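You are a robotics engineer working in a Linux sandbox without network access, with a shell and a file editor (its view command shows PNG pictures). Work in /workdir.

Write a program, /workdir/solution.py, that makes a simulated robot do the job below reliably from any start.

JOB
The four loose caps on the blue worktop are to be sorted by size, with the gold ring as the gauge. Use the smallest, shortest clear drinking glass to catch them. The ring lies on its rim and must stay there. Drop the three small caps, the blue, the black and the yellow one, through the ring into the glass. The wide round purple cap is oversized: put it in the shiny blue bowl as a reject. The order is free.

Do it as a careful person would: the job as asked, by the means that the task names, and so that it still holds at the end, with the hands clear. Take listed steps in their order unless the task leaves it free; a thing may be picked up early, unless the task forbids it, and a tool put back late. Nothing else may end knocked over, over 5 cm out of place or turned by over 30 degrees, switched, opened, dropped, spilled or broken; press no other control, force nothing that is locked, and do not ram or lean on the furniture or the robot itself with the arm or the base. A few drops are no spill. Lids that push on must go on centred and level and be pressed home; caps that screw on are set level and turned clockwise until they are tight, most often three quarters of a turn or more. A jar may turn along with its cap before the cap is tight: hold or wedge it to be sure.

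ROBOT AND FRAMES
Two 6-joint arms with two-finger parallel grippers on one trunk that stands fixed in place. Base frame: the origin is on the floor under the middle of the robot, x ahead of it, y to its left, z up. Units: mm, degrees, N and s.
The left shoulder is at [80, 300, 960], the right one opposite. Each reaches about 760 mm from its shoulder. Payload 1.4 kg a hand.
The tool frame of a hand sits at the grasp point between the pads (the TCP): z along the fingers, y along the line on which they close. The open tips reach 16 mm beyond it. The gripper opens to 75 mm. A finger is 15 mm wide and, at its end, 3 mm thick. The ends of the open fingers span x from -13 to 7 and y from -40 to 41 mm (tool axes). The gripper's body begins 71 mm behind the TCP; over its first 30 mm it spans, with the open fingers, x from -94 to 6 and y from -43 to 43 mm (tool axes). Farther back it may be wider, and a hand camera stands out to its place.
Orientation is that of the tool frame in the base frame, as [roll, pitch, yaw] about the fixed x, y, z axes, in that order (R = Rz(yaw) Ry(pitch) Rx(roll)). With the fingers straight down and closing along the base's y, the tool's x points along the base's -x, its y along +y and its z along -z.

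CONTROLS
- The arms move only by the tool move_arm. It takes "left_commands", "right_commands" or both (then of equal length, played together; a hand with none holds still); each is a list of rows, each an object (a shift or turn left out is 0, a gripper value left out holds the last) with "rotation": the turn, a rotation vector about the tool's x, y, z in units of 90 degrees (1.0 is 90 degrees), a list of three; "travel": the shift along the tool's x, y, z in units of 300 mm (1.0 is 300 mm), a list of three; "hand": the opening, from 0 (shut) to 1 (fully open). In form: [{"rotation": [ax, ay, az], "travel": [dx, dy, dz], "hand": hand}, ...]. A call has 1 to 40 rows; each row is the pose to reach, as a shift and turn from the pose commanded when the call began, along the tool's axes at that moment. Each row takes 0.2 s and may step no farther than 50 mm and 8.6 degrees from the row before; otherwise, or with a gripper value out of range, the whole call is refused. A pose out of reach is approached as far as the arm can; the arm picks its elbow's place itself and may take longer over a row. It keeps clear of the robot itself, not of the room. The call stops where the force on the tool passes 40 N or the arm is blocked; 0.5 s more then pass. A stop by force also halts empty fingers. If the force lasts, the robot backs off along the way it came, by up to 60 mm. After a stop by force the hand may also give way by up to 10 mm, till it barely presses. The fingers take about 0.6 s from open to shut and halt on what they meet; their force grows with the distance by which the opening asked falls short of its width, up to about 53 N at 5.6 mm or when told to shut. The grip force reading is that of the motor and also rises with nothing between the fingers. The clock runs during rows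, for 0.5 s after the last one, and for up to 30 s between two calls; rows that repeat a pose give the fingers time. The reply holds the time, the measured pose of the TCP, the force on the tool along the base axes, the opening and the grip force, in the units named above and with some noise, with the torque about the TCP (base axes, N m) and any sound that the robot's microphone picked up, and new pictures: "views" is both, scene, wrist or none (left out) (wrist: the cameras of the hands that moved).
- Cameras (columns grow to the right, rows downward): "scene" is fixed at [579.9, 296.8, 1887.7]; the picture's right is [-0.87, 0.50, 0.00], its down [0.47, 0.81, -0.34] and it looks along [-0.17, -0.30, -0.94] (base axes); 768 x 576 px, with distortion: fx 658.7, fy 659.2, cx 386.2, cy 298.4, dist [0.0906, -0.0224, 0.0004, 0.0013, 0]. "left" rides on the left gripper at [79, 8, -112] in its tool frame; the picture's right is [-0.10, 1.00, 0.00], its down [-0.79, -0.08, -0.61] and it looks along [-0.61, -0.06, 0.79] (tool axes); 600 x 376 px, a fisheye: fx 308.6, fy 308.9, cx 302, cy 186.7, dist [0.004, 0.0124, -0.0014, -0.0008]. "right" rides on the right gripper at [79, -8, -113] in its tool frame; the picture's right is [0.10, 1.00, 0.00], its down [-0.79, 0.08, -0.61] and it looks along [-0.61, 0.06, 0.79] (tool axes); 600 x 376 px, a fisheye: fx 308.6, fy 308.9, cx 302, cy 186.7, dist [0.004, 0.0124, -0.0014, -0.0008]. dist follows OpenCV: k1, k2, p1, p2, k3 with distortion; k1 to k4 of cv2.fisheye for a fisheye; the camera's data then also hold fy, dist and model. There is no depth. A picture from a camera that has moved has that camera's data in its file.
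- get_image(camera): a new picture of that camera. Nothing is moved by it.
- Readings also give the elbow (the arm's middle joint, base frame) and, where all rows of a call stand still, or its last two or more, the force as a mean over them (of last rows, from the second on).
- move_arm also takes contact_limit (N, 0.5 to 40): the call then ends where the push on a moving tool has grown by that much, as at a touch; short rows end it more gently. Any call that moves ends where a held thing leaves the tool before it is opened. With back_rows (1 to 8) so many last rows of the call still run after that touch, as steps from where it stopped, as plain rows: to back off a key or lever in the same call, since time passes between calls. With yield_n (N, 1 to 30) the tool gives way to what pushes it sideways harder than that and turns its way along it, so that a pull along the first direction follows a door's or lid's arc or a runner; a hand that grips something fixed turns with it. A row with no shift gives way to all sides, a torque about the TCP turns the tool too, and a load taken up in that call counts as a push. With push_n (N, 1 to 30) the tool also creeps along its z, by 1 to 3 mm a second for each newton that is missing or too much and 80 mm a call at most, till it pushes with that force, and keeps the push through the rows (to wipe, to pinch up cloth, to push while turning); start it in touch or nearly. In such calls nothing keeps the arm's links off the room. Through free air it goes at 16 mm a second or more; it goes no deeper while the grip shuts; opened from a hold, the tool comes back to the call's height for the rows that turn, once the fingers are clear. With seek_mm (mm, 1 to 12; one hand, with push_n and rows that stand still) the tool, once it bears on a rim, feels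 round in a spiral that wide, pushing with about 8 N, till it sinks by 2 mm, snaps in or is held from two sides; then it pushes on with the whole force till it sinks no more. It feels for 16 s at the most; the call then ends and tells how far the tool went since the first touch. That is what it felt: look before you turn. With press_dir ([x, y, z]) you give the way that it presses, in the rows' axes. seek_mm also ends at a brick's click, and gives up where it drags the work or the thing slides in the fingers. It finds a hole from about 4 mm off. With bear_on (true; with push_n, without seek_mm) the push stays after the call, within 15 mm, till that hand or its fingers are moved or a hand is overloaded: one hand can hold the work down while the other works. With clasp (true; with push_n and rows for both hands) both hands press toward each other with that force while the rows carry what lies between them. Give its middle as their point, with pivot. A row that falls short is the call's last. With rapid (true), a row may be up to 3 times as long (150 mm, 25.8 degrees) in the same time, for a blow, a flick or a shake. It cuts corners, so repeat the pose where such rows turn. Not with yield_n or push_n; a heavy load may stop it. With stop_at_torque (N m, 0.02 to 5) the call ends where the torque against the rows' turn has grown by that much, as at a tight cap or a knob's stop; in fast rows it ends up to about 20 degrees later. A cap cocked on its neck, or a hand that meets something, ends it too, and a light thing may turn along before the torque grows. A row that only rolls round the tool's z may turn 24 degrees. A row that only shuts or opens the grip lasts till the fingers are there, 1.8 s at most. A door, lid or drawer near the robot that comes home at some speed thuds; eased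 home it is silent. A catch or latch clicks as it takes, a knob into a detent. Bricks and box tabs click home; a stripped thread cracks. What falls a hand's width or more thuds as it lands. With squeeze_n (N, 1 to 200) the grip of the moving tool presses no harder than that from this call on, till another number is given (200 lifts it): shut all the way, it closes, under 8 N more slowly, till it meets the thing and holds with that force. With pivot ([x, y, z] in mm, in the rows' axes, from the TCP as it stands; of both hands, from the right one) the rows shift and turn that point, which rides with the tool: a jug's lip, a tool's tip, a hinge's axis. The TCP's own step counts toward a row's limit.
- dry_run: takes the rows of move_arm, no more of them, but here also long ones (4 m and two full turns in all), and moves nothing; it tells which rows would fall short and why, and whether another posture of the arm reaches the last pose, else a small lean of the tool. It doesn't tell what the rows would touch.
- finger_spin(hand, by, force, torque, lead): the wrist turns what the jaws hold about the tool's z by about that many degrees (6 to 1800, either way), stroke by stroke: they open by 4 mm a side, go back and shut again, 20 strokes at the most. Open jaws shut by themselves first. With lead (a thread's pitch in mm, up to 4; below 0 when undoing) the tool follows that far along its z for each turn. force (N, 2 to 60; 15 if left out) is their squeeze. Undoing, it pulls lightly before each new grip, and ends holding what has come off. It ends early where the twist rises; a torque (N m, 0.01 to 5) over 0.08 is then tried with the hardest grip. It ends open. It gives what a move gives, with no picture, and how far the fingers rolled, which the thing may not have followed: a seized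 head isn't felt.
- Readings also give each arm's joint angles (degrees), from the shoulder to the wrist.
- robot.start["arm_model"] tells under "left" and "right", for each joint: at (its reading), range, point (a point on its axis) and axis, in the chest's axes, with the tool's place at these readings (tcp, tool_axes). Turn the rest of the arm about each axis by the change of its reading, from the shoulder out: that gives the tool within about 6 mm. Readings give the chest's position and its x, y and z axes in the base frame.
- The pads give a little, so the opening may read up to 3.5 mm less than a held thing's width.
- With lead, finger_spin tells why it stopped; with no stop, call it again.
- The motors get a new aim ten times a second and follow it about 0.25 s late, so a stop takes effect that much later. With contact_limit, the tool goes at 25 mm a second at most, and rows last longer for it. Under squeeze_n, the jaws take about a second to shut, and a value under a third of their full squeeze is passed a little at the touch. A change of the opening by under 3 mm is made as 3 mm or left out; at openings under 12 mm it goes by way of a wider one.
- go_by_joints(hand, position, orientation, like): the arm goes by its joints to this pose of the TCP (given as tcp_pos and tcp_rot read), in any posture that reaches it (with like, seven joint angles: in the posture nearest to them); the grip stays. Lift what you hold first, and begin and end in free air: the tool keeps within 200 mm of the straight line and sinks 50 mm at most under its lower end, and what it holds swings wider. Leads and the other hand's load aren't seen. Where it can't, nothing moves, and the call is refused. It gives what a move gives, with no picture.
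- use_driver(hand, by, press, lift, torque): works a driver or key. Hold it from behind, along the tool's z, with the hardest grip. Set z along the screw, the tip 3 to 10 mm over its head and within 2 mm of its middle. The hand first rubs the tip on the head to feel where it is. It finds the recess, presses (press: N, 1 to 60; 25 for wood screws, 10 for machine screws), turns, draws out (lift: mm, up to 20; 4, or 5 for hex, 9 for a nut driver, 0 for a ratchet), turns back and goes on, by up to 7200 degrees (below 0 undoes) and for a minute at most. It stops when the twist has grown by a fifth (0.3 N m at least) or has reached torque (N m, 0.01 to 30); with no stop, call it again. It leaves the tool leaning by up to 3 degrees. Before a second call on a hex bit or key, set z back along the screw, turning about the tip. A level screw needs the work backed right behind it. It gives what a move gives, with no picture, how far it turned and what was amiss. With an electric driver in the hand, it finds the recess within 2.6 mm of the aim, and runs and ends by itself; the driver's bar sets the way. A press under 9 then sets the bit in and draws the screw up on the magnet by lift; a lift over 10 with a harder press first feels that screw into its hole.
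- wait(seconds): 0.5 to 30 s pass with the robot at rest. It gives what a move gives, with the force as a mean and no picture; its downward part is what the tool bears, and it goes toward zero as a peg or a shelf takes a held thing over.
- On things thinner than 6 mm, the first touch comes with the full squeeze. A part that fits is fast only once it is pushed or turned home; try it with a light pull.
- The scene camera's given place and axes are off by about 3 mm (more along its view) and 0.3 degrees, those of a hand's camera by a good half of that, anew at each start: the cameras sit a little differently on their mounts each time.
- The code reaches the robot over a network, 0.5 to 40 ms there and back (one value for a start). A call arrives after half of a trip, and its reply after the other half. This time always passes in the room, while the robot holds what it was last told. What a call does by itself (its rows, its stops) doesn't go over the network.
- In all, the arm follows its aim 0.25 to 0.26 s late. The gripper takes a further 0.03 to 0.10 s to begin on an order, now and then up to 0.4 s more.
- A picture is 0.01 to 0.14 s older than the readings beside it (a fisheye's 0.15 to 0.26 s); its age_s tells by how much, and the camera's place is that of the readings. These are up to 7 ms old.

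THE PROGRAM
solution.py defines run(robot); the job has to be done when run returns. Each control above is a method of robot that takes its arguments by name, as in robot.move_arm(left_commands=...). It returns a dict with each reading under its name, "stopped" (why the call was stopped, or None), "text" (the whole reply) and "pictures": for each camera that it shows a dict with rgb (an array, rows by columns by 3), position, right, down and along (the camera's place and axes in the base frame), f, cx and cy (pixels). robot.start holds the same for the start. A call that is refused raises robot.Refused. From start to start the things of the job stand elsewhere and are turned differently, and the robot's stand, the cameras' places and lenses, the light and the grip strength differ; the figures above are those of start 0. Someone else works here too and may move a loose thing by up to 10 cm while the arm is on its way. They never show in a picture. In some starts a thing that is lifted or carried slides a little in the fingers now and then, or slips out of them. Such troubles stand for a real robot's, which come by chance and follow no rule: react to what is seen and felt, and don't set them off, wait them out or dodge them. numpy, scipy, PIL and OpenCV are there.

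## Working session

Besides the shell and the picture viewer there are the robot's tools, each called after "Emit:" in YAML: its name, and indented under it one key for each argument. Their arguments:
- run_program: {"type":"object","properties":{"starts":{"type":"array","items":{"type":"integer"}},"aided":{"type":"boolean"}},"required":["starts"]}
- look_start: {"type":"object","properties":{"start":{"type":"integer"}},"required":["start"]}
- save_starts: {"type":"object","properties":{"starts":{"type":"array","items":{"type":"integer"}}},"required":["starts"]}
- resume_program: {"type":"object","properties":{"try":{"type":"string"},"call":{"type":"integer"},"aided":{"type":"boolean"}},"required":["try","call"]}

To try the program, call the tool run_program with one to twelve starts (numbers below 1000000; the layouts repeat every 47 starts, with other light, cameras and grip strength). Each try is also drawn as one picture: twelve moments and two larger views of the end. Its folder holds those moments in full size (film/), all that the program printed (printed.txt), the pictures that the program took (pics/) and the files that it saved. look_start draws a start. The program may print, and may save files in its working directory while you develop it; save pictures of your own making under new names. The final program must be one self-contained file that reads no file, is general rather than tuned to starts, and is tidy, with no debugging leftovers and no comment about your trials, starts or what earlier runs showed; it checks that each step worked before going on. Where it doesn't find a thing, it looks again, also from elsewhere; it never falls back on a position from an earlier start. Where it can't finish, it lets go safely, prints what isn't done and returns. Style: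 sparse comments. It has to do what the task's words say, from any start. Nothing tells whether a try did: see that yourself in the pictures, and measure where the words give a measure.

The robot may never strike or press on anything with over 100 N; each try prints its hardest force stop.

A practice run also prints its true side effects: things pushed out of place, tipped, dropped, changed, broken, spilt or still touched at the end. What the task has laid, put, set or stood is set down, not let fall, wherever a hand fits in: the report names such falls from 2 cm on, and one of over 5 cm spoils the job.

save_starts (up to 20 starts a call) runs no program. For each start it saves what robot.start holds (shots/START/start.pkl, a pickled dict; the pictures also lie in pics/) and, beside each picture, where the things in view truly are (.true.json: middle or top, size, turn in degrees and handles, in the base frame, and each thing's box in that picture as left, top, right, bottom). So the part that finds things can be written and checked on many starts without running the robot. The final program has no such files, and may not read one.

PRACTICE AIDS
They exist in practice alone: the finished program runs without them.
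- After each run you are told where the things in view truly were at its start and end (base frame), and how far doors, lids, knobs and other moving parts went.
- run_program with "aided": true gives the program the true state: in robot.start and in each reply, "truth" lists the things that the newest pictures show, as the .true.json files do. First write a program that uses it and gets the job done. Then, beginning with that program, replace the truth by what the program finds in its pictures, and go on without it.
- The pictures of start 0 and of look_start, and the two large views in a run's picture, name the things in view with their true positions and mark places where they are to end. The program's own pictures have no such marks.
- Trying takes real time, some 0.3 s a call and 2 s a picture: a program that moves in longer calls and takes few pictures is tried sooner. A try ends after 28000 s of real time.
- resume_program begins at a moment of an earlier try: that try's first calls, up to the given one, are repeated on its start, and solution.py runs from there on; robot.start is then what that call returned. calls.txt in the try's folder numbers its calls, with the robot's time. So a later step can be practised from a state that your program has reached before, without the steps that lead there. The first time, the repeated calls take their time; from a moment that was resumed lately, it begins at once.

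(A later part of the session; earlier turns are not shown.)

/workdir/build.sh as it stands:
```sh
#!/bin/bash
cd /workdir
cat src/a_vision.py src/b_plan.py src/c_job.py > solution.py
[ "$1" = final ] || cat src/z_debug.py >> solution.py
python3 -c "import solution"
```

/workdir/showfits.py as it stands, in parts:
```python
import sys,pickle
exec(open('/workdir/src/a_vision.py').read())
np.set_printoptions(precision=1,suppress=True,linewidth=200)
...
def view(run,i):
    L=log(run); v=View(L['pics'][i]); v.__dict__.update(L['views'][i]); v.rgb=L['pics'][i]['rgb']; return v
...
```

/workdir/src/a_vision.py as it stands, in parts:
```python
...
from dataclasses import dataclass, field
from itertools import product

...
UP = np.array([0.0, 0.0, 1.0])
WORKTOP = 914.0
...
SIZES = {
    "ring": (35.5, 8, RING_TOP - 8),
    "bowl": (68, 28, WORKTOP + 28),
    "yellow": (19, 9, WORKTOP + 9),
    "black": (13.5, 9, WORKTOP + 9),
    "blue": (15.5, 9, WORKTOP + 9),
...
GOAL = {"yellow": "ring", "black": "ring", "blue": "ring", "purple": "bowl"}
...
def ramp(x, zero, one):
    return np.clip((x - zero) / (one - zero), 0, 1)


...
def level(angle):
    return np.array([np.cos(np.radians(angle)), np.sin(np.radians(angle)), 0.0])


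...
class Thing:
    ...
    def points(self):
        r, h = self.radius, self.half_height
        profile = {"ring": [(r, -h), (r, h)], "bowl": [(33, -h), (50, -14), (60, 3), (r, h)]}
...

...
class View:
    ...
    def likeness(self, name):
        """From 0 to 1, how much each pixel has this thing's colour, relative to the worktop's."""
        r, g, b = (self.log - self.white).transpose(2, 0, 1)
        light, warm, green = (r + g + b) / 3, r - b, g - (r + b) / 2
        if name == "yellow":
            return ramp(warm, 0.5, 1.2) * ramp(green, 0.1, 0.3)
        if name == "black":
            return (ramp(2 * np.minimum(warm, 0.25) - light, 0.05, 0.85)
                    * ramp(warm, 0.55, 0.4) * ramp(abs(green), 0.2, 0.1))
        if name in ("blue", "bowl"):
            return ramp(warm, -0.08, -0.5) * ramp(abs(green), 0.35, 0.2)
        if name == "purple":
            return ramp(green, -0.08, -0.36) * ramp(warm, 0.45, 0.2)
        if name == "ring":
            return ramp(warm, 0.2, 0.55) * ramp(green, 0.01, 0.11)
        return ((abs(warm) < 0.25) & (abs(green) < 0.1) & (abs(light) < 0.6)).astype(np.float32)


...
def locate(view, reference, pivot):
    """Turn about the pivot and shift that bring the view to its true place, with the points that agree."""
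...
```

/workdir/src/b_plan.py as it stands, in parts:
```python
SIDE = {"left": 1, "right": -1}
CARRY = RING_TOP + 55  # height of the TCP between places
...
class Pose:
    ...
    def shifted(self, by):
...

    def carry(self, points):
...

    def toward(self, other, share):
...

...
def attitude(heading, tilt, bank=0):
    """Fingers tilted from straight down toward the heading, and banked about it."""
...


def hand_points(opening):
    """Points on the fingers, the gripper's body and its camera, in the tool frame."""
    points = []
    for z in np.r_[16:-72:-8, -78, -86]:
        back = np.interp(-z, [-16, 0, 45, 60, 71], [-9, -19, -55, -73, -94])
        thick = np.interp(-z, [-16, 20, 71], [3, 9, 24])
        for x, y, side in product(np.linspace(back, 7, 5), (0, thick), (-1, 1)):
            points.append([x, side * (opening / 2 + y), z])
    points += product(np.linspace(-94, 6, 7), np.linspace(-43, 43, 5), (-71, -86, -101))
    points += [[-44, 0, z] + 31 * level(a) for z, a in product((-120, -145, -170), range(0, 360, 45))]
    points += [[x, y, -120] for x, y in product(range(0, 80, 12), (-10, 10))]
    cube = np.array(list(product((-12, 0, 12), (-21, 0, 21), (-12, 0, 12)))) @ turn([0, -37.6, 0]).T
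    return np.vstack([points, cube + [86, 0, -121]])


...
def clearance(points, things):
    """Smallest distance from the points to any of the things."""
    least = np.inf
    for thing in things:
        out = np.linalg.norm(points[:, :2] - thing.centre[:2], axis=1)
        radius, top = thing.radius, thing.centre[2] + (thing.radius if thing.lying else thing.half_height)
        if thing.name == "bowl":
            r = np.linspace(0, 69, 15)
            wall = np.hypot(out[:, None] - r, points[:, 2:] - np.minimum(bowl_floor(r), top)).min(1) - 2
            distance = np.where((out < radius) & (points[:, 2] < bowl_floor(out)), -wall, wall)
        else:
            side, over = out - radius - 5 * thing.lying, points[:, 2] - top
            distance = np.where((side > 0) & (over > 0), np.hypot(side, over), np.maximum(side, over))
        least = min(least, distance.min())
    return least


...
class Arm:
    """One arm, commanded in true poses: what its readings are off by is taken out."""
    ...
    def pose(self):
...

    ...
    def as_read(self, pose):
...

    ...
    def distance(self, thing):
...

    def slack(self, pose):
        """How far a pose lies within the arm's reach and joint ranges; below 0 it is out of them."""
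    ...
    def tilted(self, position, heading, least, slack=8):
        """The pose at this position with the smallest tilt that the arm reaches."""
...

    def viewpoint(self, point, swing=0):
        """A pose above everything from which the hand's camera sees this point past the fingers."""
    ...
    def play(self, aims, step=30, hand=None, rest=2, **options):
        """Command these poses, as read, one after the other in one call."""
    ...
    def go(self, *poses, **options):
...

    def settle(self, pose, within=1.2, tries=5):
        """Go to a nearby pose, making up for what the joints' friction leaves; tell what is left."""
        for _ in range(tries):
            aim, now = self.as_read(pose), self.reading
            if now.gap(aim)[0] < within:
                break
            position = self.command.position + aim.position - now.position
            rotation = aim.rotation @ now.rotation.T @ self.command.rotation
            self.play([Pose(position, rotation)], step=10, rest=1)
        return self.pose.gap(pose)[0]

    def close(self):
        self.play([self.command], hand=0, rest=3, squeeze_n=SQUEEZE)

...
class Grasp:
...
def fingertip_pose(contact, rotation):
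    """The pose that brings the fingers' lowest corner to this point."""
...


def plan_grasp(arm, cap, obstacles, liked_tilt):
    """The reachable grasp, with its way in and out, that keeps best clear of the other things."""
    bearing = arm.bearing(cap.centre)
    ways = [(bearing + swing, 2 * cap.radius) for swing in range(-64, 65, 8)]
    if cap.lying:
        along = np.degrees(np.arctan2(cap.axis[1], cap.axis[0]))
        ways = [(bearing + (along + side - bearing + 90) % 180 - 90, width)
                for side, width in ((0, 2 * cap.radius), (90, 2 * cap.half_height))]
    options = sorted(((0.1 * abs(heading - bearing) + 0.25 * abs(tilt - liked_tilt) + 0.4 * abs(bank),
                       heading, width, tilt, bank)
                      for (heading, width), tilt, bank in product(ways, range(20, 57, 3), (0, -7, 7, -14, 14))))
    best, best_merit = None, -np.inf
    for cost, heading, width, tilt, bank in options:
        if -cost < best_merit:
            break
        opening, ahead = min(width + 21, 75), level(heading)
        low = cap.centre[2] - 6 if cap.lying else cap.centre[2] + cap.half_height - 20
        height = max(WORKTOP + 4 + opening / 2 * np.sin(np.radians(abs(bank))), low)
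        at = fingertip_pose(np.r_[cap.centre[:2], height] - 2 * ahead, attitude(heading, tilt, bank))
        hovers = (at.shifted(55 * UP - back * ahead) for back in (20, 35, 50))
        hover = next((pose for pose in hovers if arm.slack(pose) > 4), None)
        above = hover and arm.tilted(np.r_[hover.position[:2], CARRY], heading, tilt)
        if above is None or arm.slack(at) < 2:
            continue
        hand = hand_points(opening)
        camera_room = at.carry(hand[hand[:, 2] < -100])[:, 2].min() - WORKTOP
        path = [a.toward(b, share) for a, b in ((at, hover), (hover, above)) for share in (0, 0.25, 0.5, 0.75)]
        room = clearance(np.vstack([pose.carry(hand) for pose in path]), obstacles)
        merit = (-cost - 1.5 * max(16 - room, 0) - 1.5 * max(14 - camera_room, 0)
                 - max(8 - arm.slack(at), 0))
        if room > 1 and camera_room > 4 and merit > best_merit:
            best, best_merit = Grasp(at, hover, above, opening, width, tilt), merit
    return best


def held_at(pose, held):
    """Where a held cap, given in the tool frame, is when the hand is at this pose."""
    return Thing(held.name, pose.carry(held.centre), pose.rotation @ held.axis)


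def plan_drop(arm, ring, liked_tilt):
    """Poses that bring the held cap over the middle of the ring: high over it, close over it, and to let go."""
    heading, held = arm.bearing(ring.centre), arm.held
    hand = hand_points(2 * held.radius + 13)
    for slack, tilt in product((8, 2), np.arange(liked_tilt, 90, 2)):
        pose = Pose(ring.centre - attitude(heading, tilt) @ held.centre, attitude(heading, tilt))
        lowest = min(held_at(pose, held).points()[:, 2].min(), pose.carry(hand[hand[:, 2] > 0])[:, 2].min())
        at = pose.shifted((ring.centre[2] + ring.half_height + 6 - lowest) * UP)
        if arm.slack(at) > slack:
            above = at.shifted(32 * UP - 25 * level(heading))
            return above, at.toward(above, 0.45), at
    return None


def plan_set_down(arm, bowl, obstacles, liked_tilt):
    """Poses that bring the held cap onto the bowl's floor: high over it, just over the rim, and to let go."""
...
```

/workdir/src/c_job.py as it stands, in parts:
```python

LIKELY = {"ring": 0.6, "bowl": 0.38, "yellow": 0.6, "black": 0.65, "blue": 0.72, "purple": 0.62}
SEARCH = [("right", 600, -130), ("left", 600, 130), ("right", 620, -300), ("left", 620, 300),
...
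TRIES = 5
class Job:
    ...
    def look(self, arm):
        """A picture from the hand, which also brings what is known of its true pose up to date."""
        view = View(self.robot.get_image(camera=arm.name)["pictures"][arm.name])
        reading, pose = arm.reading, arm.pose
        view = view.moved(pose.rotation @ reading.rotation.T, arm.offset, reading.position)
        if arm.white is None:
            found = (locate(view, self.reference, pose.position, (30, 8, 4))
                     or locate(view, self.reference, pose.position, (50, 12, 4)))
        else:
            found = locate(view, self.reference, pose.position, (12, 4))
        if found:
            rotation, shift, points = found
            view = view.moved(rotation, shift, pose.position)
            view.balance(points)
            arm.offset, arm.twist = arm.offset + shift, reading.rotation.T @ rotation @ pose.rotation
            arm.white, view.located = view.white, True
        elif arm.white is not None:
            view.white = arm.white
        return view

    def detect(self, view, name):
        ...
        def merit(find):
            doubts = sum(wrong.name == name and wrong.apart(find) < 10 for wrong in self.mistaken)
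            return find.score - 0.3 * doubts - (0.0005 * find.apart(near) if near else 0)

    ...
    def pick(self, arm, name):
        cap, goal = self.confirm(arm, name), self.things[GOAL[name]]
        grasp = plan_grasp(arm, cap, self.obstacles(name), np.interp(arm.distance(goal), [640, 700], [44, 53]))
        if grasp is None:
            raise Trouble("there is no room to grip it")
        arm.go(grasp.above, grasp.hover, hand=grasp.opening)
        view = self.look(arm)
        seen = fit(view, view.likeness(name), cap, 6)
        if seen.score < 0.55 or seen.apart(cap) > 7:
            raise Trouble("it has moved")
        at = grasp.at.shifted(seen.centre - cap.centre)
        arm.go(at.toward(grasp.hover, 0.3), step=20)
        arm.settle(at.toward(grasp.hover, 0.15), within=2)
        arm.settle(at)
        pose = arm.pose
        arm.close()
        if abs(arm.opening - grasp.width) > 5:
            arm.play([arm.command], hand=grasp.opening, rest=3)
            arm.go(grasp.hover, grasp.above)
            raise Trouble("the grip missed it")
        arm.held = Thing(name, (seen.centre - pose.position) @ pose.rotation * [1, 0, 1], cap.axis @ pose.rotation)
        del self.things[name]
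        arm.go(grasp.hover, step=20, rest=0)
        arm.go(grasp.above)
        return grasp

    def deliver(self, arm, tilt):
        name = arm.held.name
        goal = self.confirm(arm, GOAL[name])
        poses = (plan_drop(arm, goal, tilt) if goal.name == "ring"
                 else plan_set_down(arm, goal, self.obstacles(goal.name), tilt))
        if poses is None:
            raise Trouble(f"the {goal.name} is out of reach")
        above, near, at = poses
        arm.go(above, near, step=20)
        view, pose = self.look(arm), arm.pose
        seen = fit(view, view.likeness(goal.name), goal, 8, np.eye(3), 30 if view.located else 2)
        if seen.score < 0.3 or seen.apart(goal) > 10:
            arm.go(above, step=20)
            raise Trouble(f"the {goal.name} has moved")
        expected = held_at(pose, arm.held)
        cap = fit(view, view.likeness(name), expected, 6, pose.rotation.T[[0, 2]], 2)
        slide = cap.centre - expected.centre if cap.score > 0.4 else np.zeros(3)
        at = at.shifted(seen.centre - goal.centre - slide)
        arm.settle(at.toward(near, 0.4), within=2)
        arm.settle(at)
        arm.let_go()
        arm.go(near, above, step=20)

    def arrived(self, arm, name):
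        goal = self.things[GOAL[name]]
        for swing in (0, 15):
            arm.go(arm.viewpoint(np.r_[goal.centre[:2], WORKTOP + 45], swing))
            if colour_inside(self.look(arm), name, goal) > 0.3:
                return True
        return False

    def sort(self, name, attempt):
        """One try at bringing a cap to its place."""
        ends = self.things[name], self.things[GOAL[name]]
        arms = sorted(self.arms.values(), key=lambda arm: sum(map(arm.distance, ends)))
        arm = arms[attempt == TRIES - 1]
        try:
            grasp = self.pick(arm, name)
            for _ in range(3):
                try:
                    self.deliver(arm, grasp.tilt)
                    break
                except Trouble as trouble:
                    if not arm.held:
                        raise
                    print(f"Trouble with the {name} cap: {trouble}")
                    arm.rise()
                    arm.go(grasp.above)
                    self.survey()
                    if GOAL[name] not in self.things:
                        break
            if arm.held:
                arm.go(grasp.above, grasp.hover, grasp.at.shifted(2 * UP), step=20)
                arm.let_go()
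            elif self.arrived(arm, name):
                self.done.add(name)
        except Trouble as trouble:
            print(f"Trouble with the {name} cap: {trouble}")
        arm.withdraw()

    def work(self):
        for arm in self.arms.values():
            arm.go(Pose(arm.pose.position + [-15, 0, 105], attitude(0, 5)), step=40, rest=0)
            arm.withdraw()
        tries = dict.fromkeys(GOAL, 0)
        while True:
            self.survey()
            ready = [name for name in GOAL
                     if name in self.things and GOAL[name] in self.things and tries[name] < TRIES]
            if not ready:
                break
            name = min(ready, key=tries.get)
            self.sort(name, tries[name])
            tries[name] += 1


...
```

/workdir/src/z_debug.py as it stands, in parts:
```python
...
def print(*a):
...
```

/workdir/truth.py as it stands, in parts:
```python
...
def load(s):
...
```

View /workdir/v/a.png

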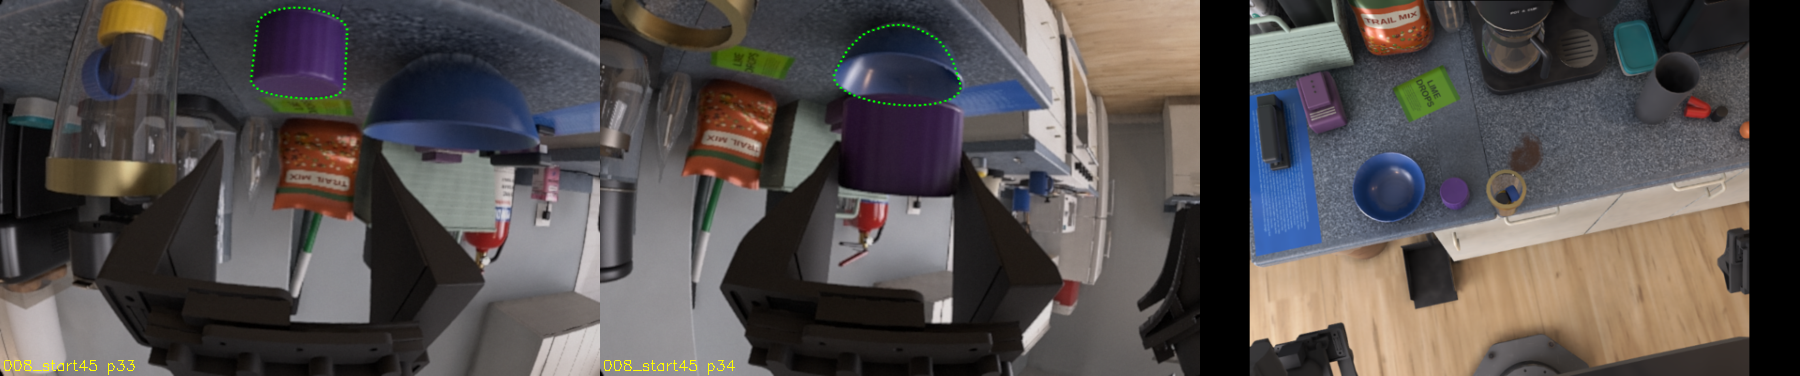

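```bash
cd /workdir && python3 - <<'E'
s=open('src/a_vision.py').read()
s=s.replace("return ramp(warm, 0.5, 1.2) * ramp(green, 0.1, 0.3)","return ramp(warm, 0.5, 1.2) * ramp(green, 0.12, 0.32) * ramp(r - g, -0.05, 0.08)")
s=s.replace("return ramp(warm, 0.2, 0.55) * ramp(green, 0.01, 0.11)","return ramp(warm, 0.2, 0.55) * ramp(green, 0.01, 0.1) * ramp(green, 0.36, 0.24) * ramp(r - g, 0, 0.08)")
open('src/a_vision.py','w').write(s)

s=open('src/b_plan.py').read()
s=s.replace("side, over = out - radius - 5 * thing.lying, points[:, 2] - top","side, over = out - radius - 1.5 - 4 * thing.lying, points[:, 2] - top")
a=s.index('    def settle('); b=s.index('    def close(')
s=s[:a]+'''    def settle(self, pose, within=1.5):
        """Creep to a nearby pose, making up for what the joints' friction leaves."""
        for _ in range(6):
            aim, now = self.as_read(pose), self.reading
            left = aim.position - now.position
            if np.linalg.norm(left * [1, 1, 0.7]) < within:
                break
            left[2] *= 1.5 if left[2] > 0 else 0.8
            rotation = aim.rotation @ now.rotation.T @ self.command.rotation
            self.play([Pose(self.command.position + left, rotation)], step=3, rest=1)

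'''+s[b:]
a=s.index('def plan_grasp'); b=s.index('def held_at')
s=s[:a]+'''def plan_grasp(arm, cap, obstacles, liked_tilt):
    """The reachable grasp, with its way in and out, that keeps best clear of the other things."""
    bearing = arm.bearing(cap.centre)
    ways = [(swing, 2 * cap.radius) for swing in range(-64, 65, 8)]
    if cap.lying:
        along = np.degrees(np.arctan2(cap.axis[1], cap.axis[0])) - bearing
        ways = [((along + side + 90) % 180 - 90, width)
                for side, width in ((0, 2 * cap.radius), (90, 2 * cap.half_height))]
    options = sorted((0.08 * abs(swing) + 0.003 * swing ** 2 + 0.25 * abs(tilt - liked_tilt) + 0.4 * abs(bank)
                      + 0.5 * (21 - spare), bearing + swing, width, min(width + spare, 75), tilt, bank)
                     for (swing, width), spare, tilt, bank
                     in product(ways, (21, 13), range(20, 57, 3), (0, -7, 7, -14, 14)))
    low = cap.centre[2] - 6 if cap.lying else cap.centre[2] + cap.half_height - 22
    best, least_cost = None, np.inf
    for cost, heading, width, opening, tilt, bank in options:
        if cost > least_cost:
            break
        ahead, height = level(heading), max(WORKTOP + 4 + opening / 2 * np.sin(np.radians(abs(bank))), low)
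        at = fingertip_pose(np.r_[cap.centre[:2], height] - 2 * ahead, attitude(heading, tilt, bank))
        hovers = (at.shifted(55 * UP - back * ahead) for back in (20, 35, 50))
        hover = next((pose for pose in hovers if arm.slack(pose) > 4), None)
        above = hover and arm.tilted(np.r_[hover.position[:2], CARRY], heading, tilt)
        if above is None or arm.slack(at) < 2:
            continue
        hand = hand_points(opening)
        camera_room = at.carry(hand[hand[:, 2] < -100])[:, 2].min() - WORKTOP
        path = [a.toward(b, share) for a, b in ((at, hover), (hover, above)) for share in (0, 0.25, 0.5, 0.75)]
        room = clearance(np.vstack([pose.carry(hand) for pose in path]), obstacles)
        cost += max(20 - room, 0) ** 2 / 8 + 1.5 * max(14 - camera_room, 0) + max(8 - arm.slack(at), 0)
        if room > 1 and camera_room > 4 and cost < least_cost:
            best, least_cost = Grasp(at, hover, above, opening, width, tilt), cost
    return best


'''+s[b:]
s=s.replace("ring.half_height + 6 - lowest","ring.half_height + 8 - lowest")
s=s.replace("def hand_points(opening):","@lru_cache\ndef hand_points(opening):")
open('src/b_plan.py','w').write(s)
s=open('src/a_vision.py').read()
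s=s.replace("from itertools import product","from functools import lru_cache\nfrom itertools import product")
open('src/a_vision.py','w').write(s)
E
cat > t_plan.py <<'E'
import sys,time
exec(open('src/a_vision.py').read()+open('src/b_plan.py').read())
from truth import load
class Rb: pass
tl=lambda p:round(np.degrees(np.arccos(-p.rotation[2,2])))
hd=lambda p:np.degrees(np.arctan2(-p.rotation[0,1],p.rotation[1,1]))
def room(arm,poses,obs,opening):
    pts=hand_points(opening)
    if arm.held: pts=np.vstack([pts,arm.held.points()])
    return round(clearance(np.vstack([a.toward(b,t).carry(pts) for a,b in zip(poses,poses[1:]) for t in np.linspace(0,1,11)]),obs))
for s in map(int,sys.argv[1:]) if sys.argv[1:] else range(47):
    d,o=load(s); rb=Rb(); rb.start=d
    T={k:Thing(k,o[k].astype(float)) for k in SIZES}
    arms={h:Arm(rb,h) for h in SIDE}; line=''; t0=time.time()
    for k in GOAL:
        cap=T.pop(k); arm=arms['left' if k=='purple' else 'right']; goal=T[GOAL[k]]; arm.held=None; obs=list(T.values())
        g=plan_grasp(arm,cap,obs,np.interp(arm.distance(goal), [640, 700], [44, 53]))
        if g is None: line+=f'{k} NONE '; continue
        r=room(arm,[g.at,g.hover,g.above],obs,g.opening); r1=room(arm,[arm.viewpoint(cap.centre),g.above],obs,g.opening)
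        arm.held=Thing(k,g.at.rotation.T@(cap.centre-g.at.position),g.at.rotation.T@UP)
        vp=arm.viewpoint(goal.centre); sw=round(hd(g.at)-arm.bearing(cap.centre))
        p=plan_set_down(arm,goal,[T['ring']],g.tilt) if k=='purple' else plan_drop(arm,goal,g.tilt)
        r2=room(arm,[g.above,vp,p[0]],obs,g.width); r3=room(arm,p,[t for t in obs if t is not goal],g.width+13)
        fall=held_at(p[-1],arm.held).centre[2]-940 if k=='purple' else 0
        if min(r,r1,r2,r3)<17 or abs(sw)>17 or fall>10: line+=f'{k} tilt {g.tilt} swing {sw} open {g.opening} rooms {r},{r1},{r2},{r3} fall {fall:.0f}; '
    if line: print(s,line,round(time.time()-t0,1))
E
python3 t_plan.py; python3 t_scene.py 2>&1 | tail -6
```

```text
4 purple tilt 50 swing -24 open 75 rooms 20,62,44,67 fall 8;  0.5
8 black tilt 44 swing 32 open 48.0 rooms 15,58,31,122 fall 0;  0.9
18 purple tilt 44 swing 24 open 75 rooms 18,88,56,110 fall 4;  0.5
19 blue tilt 47 swing 24 open 52.0 rooms 18,58,34,139 fall 0;  0.4
21 black tilt 44 swing 48 open 48.0 rooms 16,60,34,125 fall 0; blue tilt 44 swing 24 open 52.0 rooms 20,53,34,143 fall 0;  1.7
26 purple tilt 53 swing 0 open 75 rooms 18,52,46,130 fall 12;  0.5
30 purple tilt 53 swing 0 open 75 rooms 71,102,66,128 fall 19;  0.4
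37 purple tilt 56 swing 56 open 75 rooms 17,57,57,153 fall 9;  2.4
40 black tilt 44 swing 0 open 48.0 rooms 15,44,24,141 fall 0;  0.9
45 purple tilt 44 swing 8 open 69.8 rooms 10,48,43,131 fall 1;  2.0
bowl true [0.47 0.51 0.68] false [0.13 0.23 0.26] around [0.63 0.66 0.9 ]
yellow true [0.73 0.96 1.  ] false [0. 0. 0.] around [0.68 0.95 1.  ]
black true [0.81 0.89 0.98] false [0.65 0.83 0.86] around [0.76 0.8  1.  ]
blue true [0.98 1.   1.  ] false [0.48 0.63 0.7 ] around [0.81 0.99 1.  ]
purple true [0.85 0.95 0.99] false [0.3  0.45 0.72] around [0.85 0.97 1.  ]
50.57949161529541
```

```bash
cd /workdir && python3 - <<'E'
s=open('src/c_job.py').read()
a=s.index('        if arm.white is None:\n            found'); b=s.index('        if found:')
s=s[:a]+'        found = locate(view, self.reference, pose.position)\n'+s[b:]
s=s.replace('"ring": 0.6, "bowl": 0.38, "yellow": 0.6,','"ring": 0.5, "bowl": 0.36, "yellow": 0.5,')
s=s.replace("return find.score - 0.3 * doubts - (0.0005","return find.score - 0.3 * doubts * (not view.fisheye) - (0.0005")
s=s.replace('''        slide = cap.centre - expected.centre if cap.score > 0.4 else np.zeros(3)
''','''        slide = np.minimum(cap.centre - expected.centre, [np.inf, np.inf, 0]) * (cap.score > 0.35)
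''')
s=s.replace("name, goal) > 0.3","name, goal) > 0.22").replace("for swing in (0, 15):\n            arm.go(arm.viewpoint(np.r_","for swing in (0, 25, -25):\n            arm.go(arm.viewpoint(np.r_")
s=s.replace('''        arms = sorted(self.arms.values(), key=lambda arm: sum(map(arm.distance, ends)))
        arm = arms[attempt == TRIES - 1]
''','''        arm = min(self.arms.values(), key=lambda arm: sum(map(arm.distance, ends)))
''').replace("def sort(self, name, attempt):","def sort(self, name):").replace("self.sort(name, tries[name])","self.sort(name)")
s=s.replace("within=2)","within=2.5)")
open('src/c_job.py','w').write(s)
E
./build.sh
```

```text
(no output)
```

Emit:
run_program:
  starts: [12,21,45,37,4,5,6,7]
  aided: true

```text
start 12: the program ran to its end; ended at 198 s after 118 calls; force stops 0; side effects: none; picture: runs/009_start12/film.png
truly, at the start (base frame, mm): lid middle [590.0, -140.0, 923.0], turned -180.0 degrees; glass top [589.0, 68.0, 921.0], turned -76.0 degrees; lid middle [510.0, -150.0, 923.0], turned -180.0 degrees; lid middle [540.0, -220.0, 923.0], turned -180.0 degrees; lid middle [500.0, 90.0, 934.0], turned -180.0 degrees; breakfast bowl top [553.0, 245.0, 920.0], turned 68.0 degrees; jar ring middle [589.0, 68.0, 1012.0], turned -76.0 degrees; cereal bowl middle [553.0, 245.0, 942.0], turned 68.0 degrees; jar gripper middle [570.0, -452.0, 927.0], turned -120.0 degrees; tall tumbler middle [600.0, -350.0, 994.0], turned -180.0 degrees; blue leaflet middle [630.0, 428.0, 914.0], its own corners [[800.0, 491.0, 914.0], [460.0, 490.0, 914.0], [460.0, 366.0, 914.0], [800.0, 366.0, 914.0]], 100% lying open; cross screwdriver middle [500.0, -610.0, 929.0], turned -96.0 degrees; drinking glass middle [589.0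, 68.0, 959.0], turned -76.0 degrees; stapler arm middle [686.0, 425.0, 957.0], turned to -0.0 degrees (shut 0.0, open 6.0); narrow drawer middle [663.0, -461.0, 764.0], slid to 0.0 (shut 0.0, open 354.0); snack box middle [730.0, -342.0, 934.0], turned 180.0 degrees
truly, at the end (base frame, mm): lid middle [584.0, 54.0, 954.0], turned 146.0 degrees; glass top [589.0, 68.0, 921.0], turned -76.0 degrees; lid middle [597.0, 77.0, 948.0], turned -166.0 degrees; lid middle [594.0, 72.0, 930.0], turned -153.0 degrees; lid middle [551.0, 248.0, 940.0], turned -161.0 degrees; breakfast bowl top [553.0, 245.0, 920.0], turned 68.0 degrees; jar ring middle [589.0, 68.0, 1012.0], turned -76.0 degrees; cereal bowl middle [553.0, 245.0, 942.0], turned 68.0 degrees; tall tumbler middle [600.0, -350.0, 994.0], turned -180.0 degrees; jar gripper middle [570.0, -452.0, 927.0], turned -120.0 degrees; cross screwdriver middle [500.0, -610.0, 929.0], turned -96.0 degrees; blue leaflet middle [630.0, 428.0, 914.0], its own corners [[800.0, 491.0, 914.0], [460.0, 490.0, 914.0], [460.0, 366.0, 914.0], [800.0, 366.0, 914.0]], 100% lying open; drinking glass middle [589.0, 68.0, 959.0], turned -76.0 degrees; stapler arm middle [686.0, 425.0, 957.0], turned to -0.0 degrees (shut 0.0, open 6.0); air fryer heat dial middle [686.0, -494.0, 1189.0], turned to 0.0 degrees (shut 0.0, open 270.0)
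truly, parts that move: stapler arm turns from 0 (shut) to 6 (open) degrees: -0 at the start, -0 to -0 on the way, -0 at the end; narrow drawer slides from 0 (shut) to 354 (open) mm: 0 at the start, 0 to 0 on the way, 0 at the end; wide drawer slides from 0 (shut) to 354 (open) mm: 0 at the start, 0 to 0 on the way, 0 at the end; coffee maker pod lid turns from 0 (shut) to 95 (open) degrees: -0 at the start, -0 to -0 on the way, -0 at the end; air fryer heat dial turns from 0 (shut) to 270 (open) degrees: 0 at the start, 0 to 0 on the way, 0 at the end; coffee maker filter lid turns from 0 (shut) to 95 (open) degrees: -0 at the start, -0 to -0 on the way, -0 at the end
All four caps are sorted.

start 21: the program ran to its end; ended at 211 s after 124 calls; force stops 0; side effects: none; picture: runs/009_start21/film.png
truly, at the start (base frame, mm): lid middle [640.0, -90.0, 923.0], turned -180.0 degrees; glass top [548.0, -30.0, 921.0], turned -10.0 degrees; lid middle [560.0, -100.0, 923.0], turned -180.0 degrees; lid middle [590.0, -170.0, 923.0], turned -180.0 degrees; lid middle [550.0, 140.0, 934.0], turned -180.0 degrees; breakfast bowl top [694.0, 185.0, 920.0], turned 89.0 degrees; jar ring middle [548.0, -30.0, 1012.0], turned -11.0 degrees; jar gripper middle [620.0, -402.0, 927.0], turned -120.0 degrees; tall tumbler middle [650.0, -300.0, 994.0], turned -180.0 degrees; cross screwdriver middle [550.0, -560.0, 929.0], turned -96.0 degrees; drinking glass middle [548.0, -30.0, 959.0], turned -10.0 degrees; cereal bowl middle [694.0, 185.0, 942.0], turned 89.0 degrees; blue leaflet middle [680.0, 478.0, 914.0], its own corners [[850.0, 541.0, 914.0], [510.0, 540.0, 914.0], [510.0, 416.0, 914.0], [850.0, 416.0, 914.0]], 100% lying open; narrow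 drawer middle [713.0, -411.0, 764.0], slid to 0.0 (shut 0.0, open 354.0); snack box middle [780.0, -292.0, 934.0], turned 180.0 degrees; stapler arm middle [736.0, 475.0, 957.0], turned to -0.0 degrees (shut 0.0, open 6.0)
truly, at the end (base frame, mm): lid middle [539.0, -40.0, 955.0], turned 138.0 degrees; glass top [548.0, -30.0, 921.0], turned -10.0 degrees; lid middle [557.0, -22.0, 948.0], turned 137.0 degrees; lid middle [695.0, 186.0, 940.0], turned -168.0 degrees; breakfast bowl top [694.0, 185.0, 920.0], turned 89.0 degrees; jar ring middle [548.0, -30.0, 1012.0], turned -11.0 degrees; jar gripper middle [620.0, -402.0, 927.0], turned -120.0 degrees; tall tumbler middle [650.0, -300.0, 994.0], turned -180.0 degrees; cross screwdriver middle [550.0, -560.0, 929.0], turned -96.0 degrees; drinking glass middle [548.0, -30.0, 959.0], turned -10.0 degrees; cereal bowl middle [694.0, 185.0, 942.0], turned 89.0 degrees
truly, parts that move: narrow drawer slides from 0 (shut) to 354 (open) mm: 0 at the start, 0 to 0 on the way, 0 at the end; stapler arm turns from 0 (shut) to 6 (open) degrees: -0 at the start, -0 to -0 on the way, -0 at the end; wide drawer slides from 0 (shut) to 354 (open) mm: 0 at the start, 0 to 0 on the way, 0 at the end; air fryer basket slides from 0 (shut) to 180 (open) mm: 0 at the start, 0 to 0 on the way, 0 at the end; coffee maker pod lid turns from 0 (shut) to 95 (open) degrees: -0 at the start, -0 to -0 on the way, -0 at the end; coffee maker filter lid turns from 0 (shut) to 95 (open) degrees: -0 at the start, -0 to -0 on the way, -0 at the end; air fryer heat dial turns from 0 (shut) to 270 (open) degrees: 0 at the start, 0 to 0 on the way, 0 at the end; air fryer timer dial turns from 0 (shut) to 270 (open) degrees: 0 at the start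, 0 to 0 on the way, 0 at the end
All four caps are sorted.

start 45: the program ran to its end; ended at 188 s after 108 calls; force stops 0; side effects: none; picture: runs/009_start45/film.png
truly, at the start (base frame, mm): lid middle [640.0, -140.0, 923.0], turned -180.0 degrees; glass top [516.0, -7.0, 921.0], turned 175.0 degrees; lid middle [560.0, -150.0, 923.0], turned -180.0 degrees; lid middle [590.0, -220.0, 923.0], turned -180.0 degrees; lid middle [550.0, 90.0, 934.0], turned -180.0 degrees; breakfast bowl top [580.0, 210.0, 920.0], turned 88.0 degrees; jar ring middle [516.0, -7.0, 1012.0], turned 175.0 degrees; cereal bowl middle [580.0, 210.0, 942.0], turned 88.0 degrees; jar gripper middle [620.0, -452.0, 927.0], turned -120.0 degrees; tall tumbler middle [650.0, -350.0, 994.0], turned -180.0 degrees; blue leaflet middle [680.0, 428.0, 914.0], its own corners [[850.0, 491.0, 914.0], [510.0, 490.0, 914.0], [510.0, 366.0, 914.0], [850.0, 366.0, 914.0]], 100% lying open; drinking glass middle [516.0, -7.0, 959.0], turned 175.0 degrees; cross screwdriver middle [550.0, -610.0, 929.0], turned -96.0 degrees; stapler arm middle [736.0, 425.0, 957.0], turned to -0.0 degrees (shut 0.0, open 6.0); narrow drawer middle [713.0, -461.0, 764.0], slid to 0.0 (shut 0.0, open 354.0); snack box middle [780.0, -342.0, 934.0], turned 180.0 degrees
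truly, at the end (base frame, mm): lid middle [524.0, -15.0, 960.0], turned -152.0 degrees; glass top [516.0, -7.0, 921.0], turned 175.0 degrees; lid middle [516.0, -6.0, 948.0], turned -164.0 degrees; lid middle [516.0, -7.0, 930.0], turned -156.0 degrees; lid middle [580.0, 211.0, 940.0], turned 178.0 degrees; breakfast bowl top [580.0, 210.0, 920.0], turned 88.0 degrees; jar ring middle [516.0, -7.0, 1012.0], turned 175.0 degrees; cereal bowl middle [580.0, 210.0, 942.0], turned 88.0 degrees; tall tumbler middle [650.0, -350.0, 994.0], turned -180.0 degrees; jar gripper middle [620.0, -452.0, 927.0], turned -120.0 degrees; cross screwdriver middle [550.0, -610.0, 929.0], turned -96.0 degrees; drinking glass middle [516.0, -7.0, 959.0], turned 175.0 degrees; blue leaflet middle [680.0, 428.0, 914.0], its own corners [[850.0, 491.0, 914.0], [510.0, 490.0, 914.0], [510.0, 366.0, 914.0], [850.0, 366.0, 914.0]], 100% lying open
truly, parts that move: stapler arm turns from 0 (shut) to 6 (open) degrees: -0 at the start, -0 to -0 on the way, -0 at the end; narrow drawer slides from 0 (shut) to 354 (open) mm: 0 at the start, 0 to 0 on the way, 0 at the end; wide drawer slides from 0 (shut) to 354 (open) mm: 0 at the start, 0 to 0 on the way, 0 at the end; air fryer heat dial turns from 0 (shut) to 270 (open) degrees: 0 at the start, 0 to 0 on the way, 0 at the end; air fryer timer dial turns from 0 (shut) to 270 (open) degrees: 0 at the start, 0 to 0 on the way, 0 at the end; coffee maker filter lid turns from 0 (shut) to 95 (open) degrees: -0 at the start, -0 to -0 on the way, -0 at the end; coffee maker pod lid turns from 0 (shut) to 95 (open) degrees: -0 at the start, -0 to -0 on the way, -0 at the end
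All four caps are sorted.

start 37: the program ran to its end; ended at 194 s after 108 calls; force stops 0; side effects: none; picture: runs/009_start37/film.png
truly, at the start (base frame, mm): lid middle [590.0, -190.0, 923.0], turned -180.0 degrees; glass top [537.0, -73.0, 921.0], turned 19.0 degrees; lid middle [510.0, -200.0, 923.0], turned -180.0 degrees; lid middle [540.0, -270.0, 923.0], turned -180.0 degrees; lid middle [500.0, 40.0, 934.0], turned -180.0 degrees; breakfast bowl top [523.0, 154.0, 920.0], turned -1.0 degrees; jar ring middle [537.0, -73.0, 1012.0], turned 19.0 degrees; cereal bowl middle [523.0, 154.0, 942.0], turned -1.0 degrees; tall tumbler middle [600.0, -400.0, 994.0], turned -180.0 degrees; drinking glass middle [537.0, -73.0, 959.0], turned 19.0 degrees; blue leaflet middle [630.0, 378.0, 914.0], its own corners [[800.0, 441.0, 914.0], [460.0, 440.0, 914.0], [460.0, 316.0, 914.0], [800.0, 316.0, 914.0]], 100% lying open; jar gripper middle [570.0, -502.0, 927.0], turned -120.0 degrees; stapler arm middle [686.0, 375.0, 957.0], turned to -0.0 degrees (shut 0.0, open 6.0); cross screwdriver middle [500.0, -660.0, 929.0], turned -96.0 degrees; wide drawer middle [661.0, -119.0, 761.0], slid to 0.0 (shut 0.0, open 354.0); stapler middle [700.0, 375.0, 935.0], turned -90.0 degrees
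truly, at the end (base frame, mm): lid middle [548.0, -82.0, 956.0], turned -135.0 degrees; glass top [537.0, -73.0, 921.0], turned 19.0 degrees; lid middle [533.0, -69.0, 948.0], turned -165.0 degrees; lid middle [539.0, -71.0, 930.0], turned -156.0 degrees; lid middle [524.0, 152.0, 940.0], turned 129.0 degrees; breakfast bowl top [523.0, 154.0, 920.0], turned -1.0 degrees; jar ring middle [537.0, -73.0, 1012.0], turned 19.0 degrees; tall tumbler middle [600.0, -400.0, 994.0], turned -180.0 degrees; cereal bowl middle [523.0, 154.0, 942.0], turned -1.0 degrees; jar gripper middle [570.0, -502.0, 927.0], turned -120.0 degrees; drinking glass middle [537.0, -73.0, 959.0], turned 19.0 degrees; blue leaflet middle [630.0, 378.0, 914.0], its own corners [[800.0, 441.0, 914.0], [460.0, 440.0, 914.0], [460.0, 316.0, 914.0], [800.0, 316.0, 914.0]], 100% lying open; cross screwdriver middle [500.0, -660.0, 929.0], turned -96.0 degrees; stapler arm middle [686.0, 375.0, 957.0], turned to -0.0 degrees (shut 0.0, open 6.0)
truly, parts that move: stapler arm turns from 0 (shut) to 6 (open) degrees: -0 at the start, -0 to -0 on the way, -0 at the end; wide drawer slides from 0 (shut) to 354 (open) mm: 0 at the start, 0 to 0 on the way, 0 at the end; narrow drawer slides from 0 (shut) to 354 (open) mm: 0 at the start, 0 to 0 on the way, 0 at the end; air fryer heat dial turns from 0 (shut) to 270 (open) degrees: 0 at the start, 0 to 0 on the way, 0 at the end; coffee maker filter lid turns from 0 (shut) to 95 (open) degrees: -0 at the start, -0 to -0 on the way, -0 at the end; coffee maker pod lid turns from 0 (shut) to 95 (open) degrees: -0 at the start, -0 to -0 on the way, -0 at the end
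All four caps are sorted.

start 4: the program ran to its end; ended at 192 s after 114 calls; force stops 0; side effects: none; picture: runs/009_start4/film.png
truly, at the start (base frame, mm): lid middle [640.0, -140.0, 923.0], turned -180.0 degrees; glass top [540.0, 1.0, 921.0], turned 170.0 degrees; lid middle [560.0, -150.0, 923.0], turned -180.0 degrees; lid middle [590.0, -220.0, 923.0], turned -180.0 degrees; lid middle [550.0, 90.0, 934.0], turned -180.0 degrees; breakfast bowl top [714.0, 108.0, 920.0], turned 74.0 degrees; jar ring middle [540.0, 1.0, 1012.0], turned 170.0 degrees; jar gripper middle [620.0, -452.0, 927.0], turned -120.0 degrees; tall tumbler middle [650.0, -350.0, 994.0], turned -180.0 degrees; blue leaflet middle [680.0, 428.0, 914.0], its own corners [[850.0, 491.0, 914.0], [510.0, 490.0, 914.0], [510.0, 366.0, 914.0], [850.0, 366.0, 914.0]], 100% lying open; drinking glass middle [540.0, 1.0, 959.0], turned 170.0 degrees; cross screwdriver middle [550.0, -610.0, 929.0], turned -96.0 degrees; stapler arm middle [736.0, 425.0, 957.0], turned to -0.0 degrees (shut 0.0, open 6.0); cereal bowl middle [714.0, 108.0, 942.0], turned 74.0 degrees; narrow drawer middle [713.0, -461.0, 764.0], slid to 0.0 (shut 0.0, open 354.0); snack box middle [780.0, -342.0, 934.0], turned 180.0 degrees
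truly, at the end (base frame, mm): lid middle [550.0, 11.0, 957.0], turned 168.0 degrees; glass top [540.0, 1.0, 921.0], turned 170.0 degrees; lid middle [536.0, -1.0, 948.0], turned -165.0 degrees; lid middle [716.0, 113.0, 940.0], turned -158.0 degrees; breakfast bowl top [714.0, 108.0, 920.0], turned 73.0 degrees; jar ring middle [540.0, 1.0, 1012.0], turned 170.0 degrees; tall tumbler middle [650.0, -350.0, 994.0], turned -180.0 degrees; jar gripper middle [620.0, -452.0, 927.0], turned -120.0 degrees; cross screwdriver middle [550.0, -610.0, 929.0], turned -96.0 degrees; drinking glass middle [540.0, 1.0, 959.0], turned 170.0 degrees; blue leaflet middle [680.0, 428.0, 914.0], its own corners [[850.0, 491.0, 914.0], [510.0, 490.0, 914.0], [510.0, 366.0, 914.0], [850.0, 366.0, 914.0]], 100% lying open
truly, parts that move: stapler arm turns from 0 (shut) to 6 (open) degrees: -0 at the start, -0 to -0 on the way, -0 at the end; narrow drawer slides from 0 (shut) to 354 (open) mm: 0 at the start, 0 to 0 on the way, 0 at the end; wide drawer slides from 0 (shut) to 354 (open) mm: 0 at the start, 0 to 0 on the way, 0 at the end; coffee maker pod lid turns from 0 (shut) to 95 (open) degrees: -0 at the start, -0 to -0 on the way, -0 at the end; coffee maker filter lid turns from 0 (shut) to 95 (open) degrees: -0 at the start, -0 to -0 on the way, -0 at the end; air fryer heat dial turns from 0 (shut) to 270 (open) degrees: 0 at the start, 0 to 0 on the way, 0 at the end
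All four caps are sorted.

start 5: the program ran to its end; ended at 190 s after 112 calls; force stops 0; side effects: none; picture: runs/009_start5/film.png
truly, at the start (base frame, mm): lid middle [640.0, -140.0, 923.0], turned -180.0 degrees; glass top [566.0, -13.0, 921.0], turned 144.0 degrees; lid middle [560.0, -150.0, 923.0], turned -180.0 degrees; lid middle [590.0, -220.0, 923.0], turned -180.0 degrees; lid middle [550.0, 90.0, 934.0], turned -180.0 degrees; breakfast bowl top [618.0, 221.0, 920.0], turned 164.0 degrees; jar ring middle [566.0, -13.0, 1012.0], turned 144.0 degrees; cereal bowl middle [618.0, 221.0, 942.0], turned 164.0 degrees; jar gripper middle [620.0, -452.0, 927.0], turned -120.0 degrees; tall tumbler middle [650.0, -350.0, 994.0], turned -180.0 degrees; blue leaflet middle [680.0, 428.0, 914.0], its own corners [[850.0, 491.0, 914.0], [510.0, 490.0, 914.0], [510.0, 366.0, 914.0], [850.0, 366.0, 914.0]], 100% lying open; cross screwdriver middle [550.0, -610.0, 929.0], turned -96.0 degrees; drinking glass middle [566.0, -13.0, 959.0], turned 144.0 degrees; stapler arm middle [736.0, 425.0, 957.0], turned to -0.0 degrees (shut 0.0, open 6.0); narrow drawer middle [713.0, -461.0, 764.0], slid to 0.0 (shut 0.0, open 354.0); snack box middle [780.0, -342.0, 934.0], turned 180.0 degrees
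truly, at the end (base frame, mm): lid middle [561.0, -22.0, 961.0], turned -178.0 degrees; glass top [566.0, -13.0, 921.0], turned 144.0 degrees; lid middle [565.0, -13.0, 948.0], turned -167.0 degrees; lid middle [570.0, -10.0, 930.0], turned -156.0 degrees; lid middle [619.0, 223.0, 940.0], turned -165.0 degrees; breakfast bowl top [618.0, 221.0, 920.0], turned 164.0 degrees; jar ring middle [566.0, -13.0, 1012.0], turned 144.0 degrees; tall tumbler middle [650.0, -350.0, 994.0], turned -180.0 degrees; cereal bowl middle [618.0, 221.0, 942.0], turned 164.0 degrees; jar gripper middle [620.0, -452.0, 927.0], turned -120.0 degrees; cross screwdriver middle [550.0, -610.0, 929.0], turned -96.0 degrees; blue leaflet middle [680.0, 428.0, 914.0], its own corners [[850.0, 491.0, 914.0], [510.0, 490.0, 914.0], [510.0, 366.0, 914.0], [850.0, 366.0, 914.0]], 100% lying open; drinking glass middle [566.0, -13.0, 959.0], turned 144.0 degrees
truly, parts that move: stapler arm turns from 0 (shut) to 6 (open) degrees: -0 at the start, -0 to -0 on the way, -0 at the end; narrow drawer slides from 0 (shut) to 354 (open) mm: 0 at the start, 0 to 0 on the way, 0 at the end; wide drawer slides from 0 (shut) to 354 (open) mm: 0 at the start, 0 to 0 on the way, 0 at the end; coffee maker pod lid turns from 0 (shut) to 95 (open) degrees: -0 at the start, -0 to -0 on the way, -0 at the end; coffee maker filter lid turns from 0 (shut) to 95 (open) degrees: -0 at the start, -0 to -0 on the way, -0 at the end; air fryer heat dial turns from 0 (shut) to 270 (open) degrees: 0 at the start, 0 to 0 on the way, 0 at the end
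All four caps are sorted.

start 6: the program ran to its end; ended at 197 s after 115 calls; force stops 0; side effects: none; picture: runs/009_start6/film.png
truly, at the start (base frame, mm): lid middle [590.0, -190.0, 923.0], turned -180.0 degrees; glass top [518.0, -78.0, 921.0], turned -5.0 degrees; lid middle [510.0, -200.0, 923.0], turned -180.0 degrees; lid middle [540.0, -270.0, 923.0], turned -180.0 degrees; lid middle [500.0, 40.0, 934.0], turned -180.0 degrees; breakfast bowl top [646.0, 135.0, 920.0], turned 83.0 degrees; jar ring middle [518.0, -78.0, 1012.0], turned -5.0 degrees; drinking glass middle [518.0, -78.0, 959.0], turned -5.0 degrees; tall tumbler middle [600.0, -400.0, 994.0], turned -180.0 degrees; blue leaflet middle [630.0, 378.0, 914.0], its own corners [[800.0, 441.0, 914.0], [460.0, 440.0, 914.0], [460.0, 316.0, 914.0], [800.0, 316.0, 914.0]], 100% lying open; jar gripper middle [570.0, -502.0, 927.0], turned -120.0 degrees; cereal bowl middle [646.0, 135.0, 942.0], turned 83.0 degrees; stapler arm middle [686.0, 375.0, 957.0], turned to -0.0 degrees (shut 0.0, open 6.0); cross screwdriver middle [500.0, -660.0, 929.0], turned -96.0 degrees; wide drawer middle [661.0, -119.0, 761.0], slid to 0.0 (shut 0.0, open 354.0); stapler middle [700.0, 375.0, 935.0], turned -90.0 degrees
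truly, at the end (base frame, mm): lid middle [517.0, -81.0, 964.0], turned -165.0 degrees; glass top [518.0, -78.0, 921.0], turned -5.0 degrees; lid middle [517.0, -79.0, 930.0], turned -158.0 degrees; lid middle [648.0, 136.0, 940.0], turned -165.0 degrees; breakfast bowl top [646.0, 135.0, 920.0], turned 83.0 degrees; jar ring middle [518.0, -78.0, 1012.0], turned -5.0 degrees; tall tumbler middle [600.0, -400.0, 994.0], turned -180.0 degrees; jar gripper middle [570.0, -502.0, 927.0], turned -120.0 degrees; drinking glass middle [518.0, -78.0, 959.0], turned -5.0 degrees; blue leaflet middle [630.0, 378.0, 914.0], its own corners [[800.0, 441.0, 914.0], [460.0, 440.0, 914.0], [460.0, 316.0, 914.0], [800.0, 316.0, 914.0]], 100% lying open; cross screwdriver middle [500.0, -660.0, 929.0], turned -96.0 degrees; stapler arm middle [686.0, 375.0, 957.0], turned to -0.0 degrees (shut 0.0, open 6.0); cereal bowl middle [646.0, 135.0, 942.0], turned 83.0 degrees; air fryer heat dial middle [686.0, -544.0, 1189.0], turned to 0.0 degrees (shut 0.0, open 270.0); stapler middle [700.0, 375.0, 935.0], turned -90.0 degrees
truly, parts that move: stapler arm turns from 0 (shut) to 6 (open) degrees: -0 at the start, -0 to -0 on the way, -0 at the end; wide drawer slides from 0 (shut) to 354 (open) mm: 0 at the start, 0 to 0 on the way, 0 at the end; narrow drawer slides from 0 (shut) to 354 (open) mm: 0 at the start, 0 to 0 on the way, 0 at the end; coffee maker pod lid turns from 0 (shut) to 95 (open) degrees: -0 at the start, -0 to -0 on the way, -0 at the end; air fryer heat dial turns from 0 (shut) to 270 (open) degrees: 0 at the start, 0 to 0 on the way, 0 at the end; coffee maker filter lid turns from 0 (shut) to 95 (open) degrees: -0 at the start, -0 to -0 on the way, -0 at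 the end
All four caps are sorted.

start 7: the program ran to its end; ended at 183 s after 109 calls; force stops 0; side effects: none; picture: runs/009_start7/film.png
truly, at the start (base frame, mm): lid middle [640.0, -140.0, 923.0], turned -180.0 degrees; glass top [524.0, -26.0, 921.0], turned 129.0 degrees; lid middle [560.0, -150.0, 923.0], turned -180.0 degrees; lid middle [590.0, -220.0, 923.0], turned -180.0 degrees; lid middle [550.0, 90.0, 934.0], turned -180.0 degrees; breakfast bowl top [587.0, 268.0, 920.0], turned -173.0 degrees; jar ring middle [524.0, -26.0, 1012.0], turned 129.0 degrees; cereal bowl middle [587.0, 268.0, 942.0], turned -173.0 degrees; jar gripper middle [620.0, -452.0, 927.0], turned -120.0 degrees; tall tumbler middle [650.0, -350.0, 994.0], turned -180.0 degrees; drinking glass middle [524.0, -26.0, 959.0], turned 129.0 degrees; blue leaflet middle [680.0, 428.0, 914.0], its own corners [[850.0, 491.0, 914.0], [510.0, 490.0, 914.0], [510.0, 366.0, 914.0], [850.0, 366.0, 914.0]], 100% lying open; cross screwdriver middle [550.0, -610.0, 929.0], turned -96.0 degrees; stapler arm middle [736.0, 425.0, 957.0], turned to -0.0 degrees (shut 0.0, open 6.0); narrow drawer middle [713.0, -461.0, 764.0], slid to 0.0 (shut 0.0, open 354.0); snack box middle [780.0, -342.0, 934.0], turned 180.0 degrees
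truly, at the end (base frame, mm): lid middle [510.0, -29.0, 955.0], turned -77.0 degrees; glass top [524.0, -26.0, 921.0], turned 129.0 degrees; lid middle [533.0, -27.0, 948.0], turned -166.0 degrees; lid middle [589.0, 270.0, 940.0], turned -159.0 degrees; breakfast bowl top [587.0, 268.0, 920.0], turned -173.0 degrees; jar ring middle [524.0, -26.0, 1012.0], turned 129.0 degrees; cereal bowl middle [587.0, 268.0, 942.0], turned -173.0 degrees; tall tumbler middle [650.0, -350.0, 994.0], turned -180.0 degrees; jar gripper middle [620.0, -452.0, 927.0], turned -120.0 degrees; drinking glass middle [524.0, -26.0, 959.0], turned 129.0 degrees; cross screwdriver middle [550.0, -610.0, 929.0], turned -96.0 degrees; blue leaflet middle [680.0, 428.0, 914.0], its own corners [[850.0, 491.0, 914.0], [510.0, 490.0, 914.0], [510.0, 366.0, 914.0], [850.0, 366.0, 914.0]], 100% lying open
truly, parts that move: stapler arm turns from 0 (shut) to 6 (open) degrees: -0 at the start, -0 to -0 on the way, -0 at the end; narrow drawer slides from 0 (shut) to 354 (open) mm: 0 at the start, 0 to 0 on the way, 0 at the end; wide drawer slides from 0 (shut) to 354 (open) mm: 0 at the start, 0 to 0 on the way, 0 at the end; coffee maker pod lid turns from 0 (shut) to 95 (open) degrees: -0 at the start, -0 to -0 on the way, -0 at the end; coffee maker filter lid turns from 0 (shut) to 95 (open) degrees: -0 at the start, -0 to -0 on the way, -0 at the end; air fryer heat dial turns from 0 (shut) to 270 (open) degrees: 0 at the start, 0 to 0 on the way, 0 at the end
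All four caps are sorted.
```

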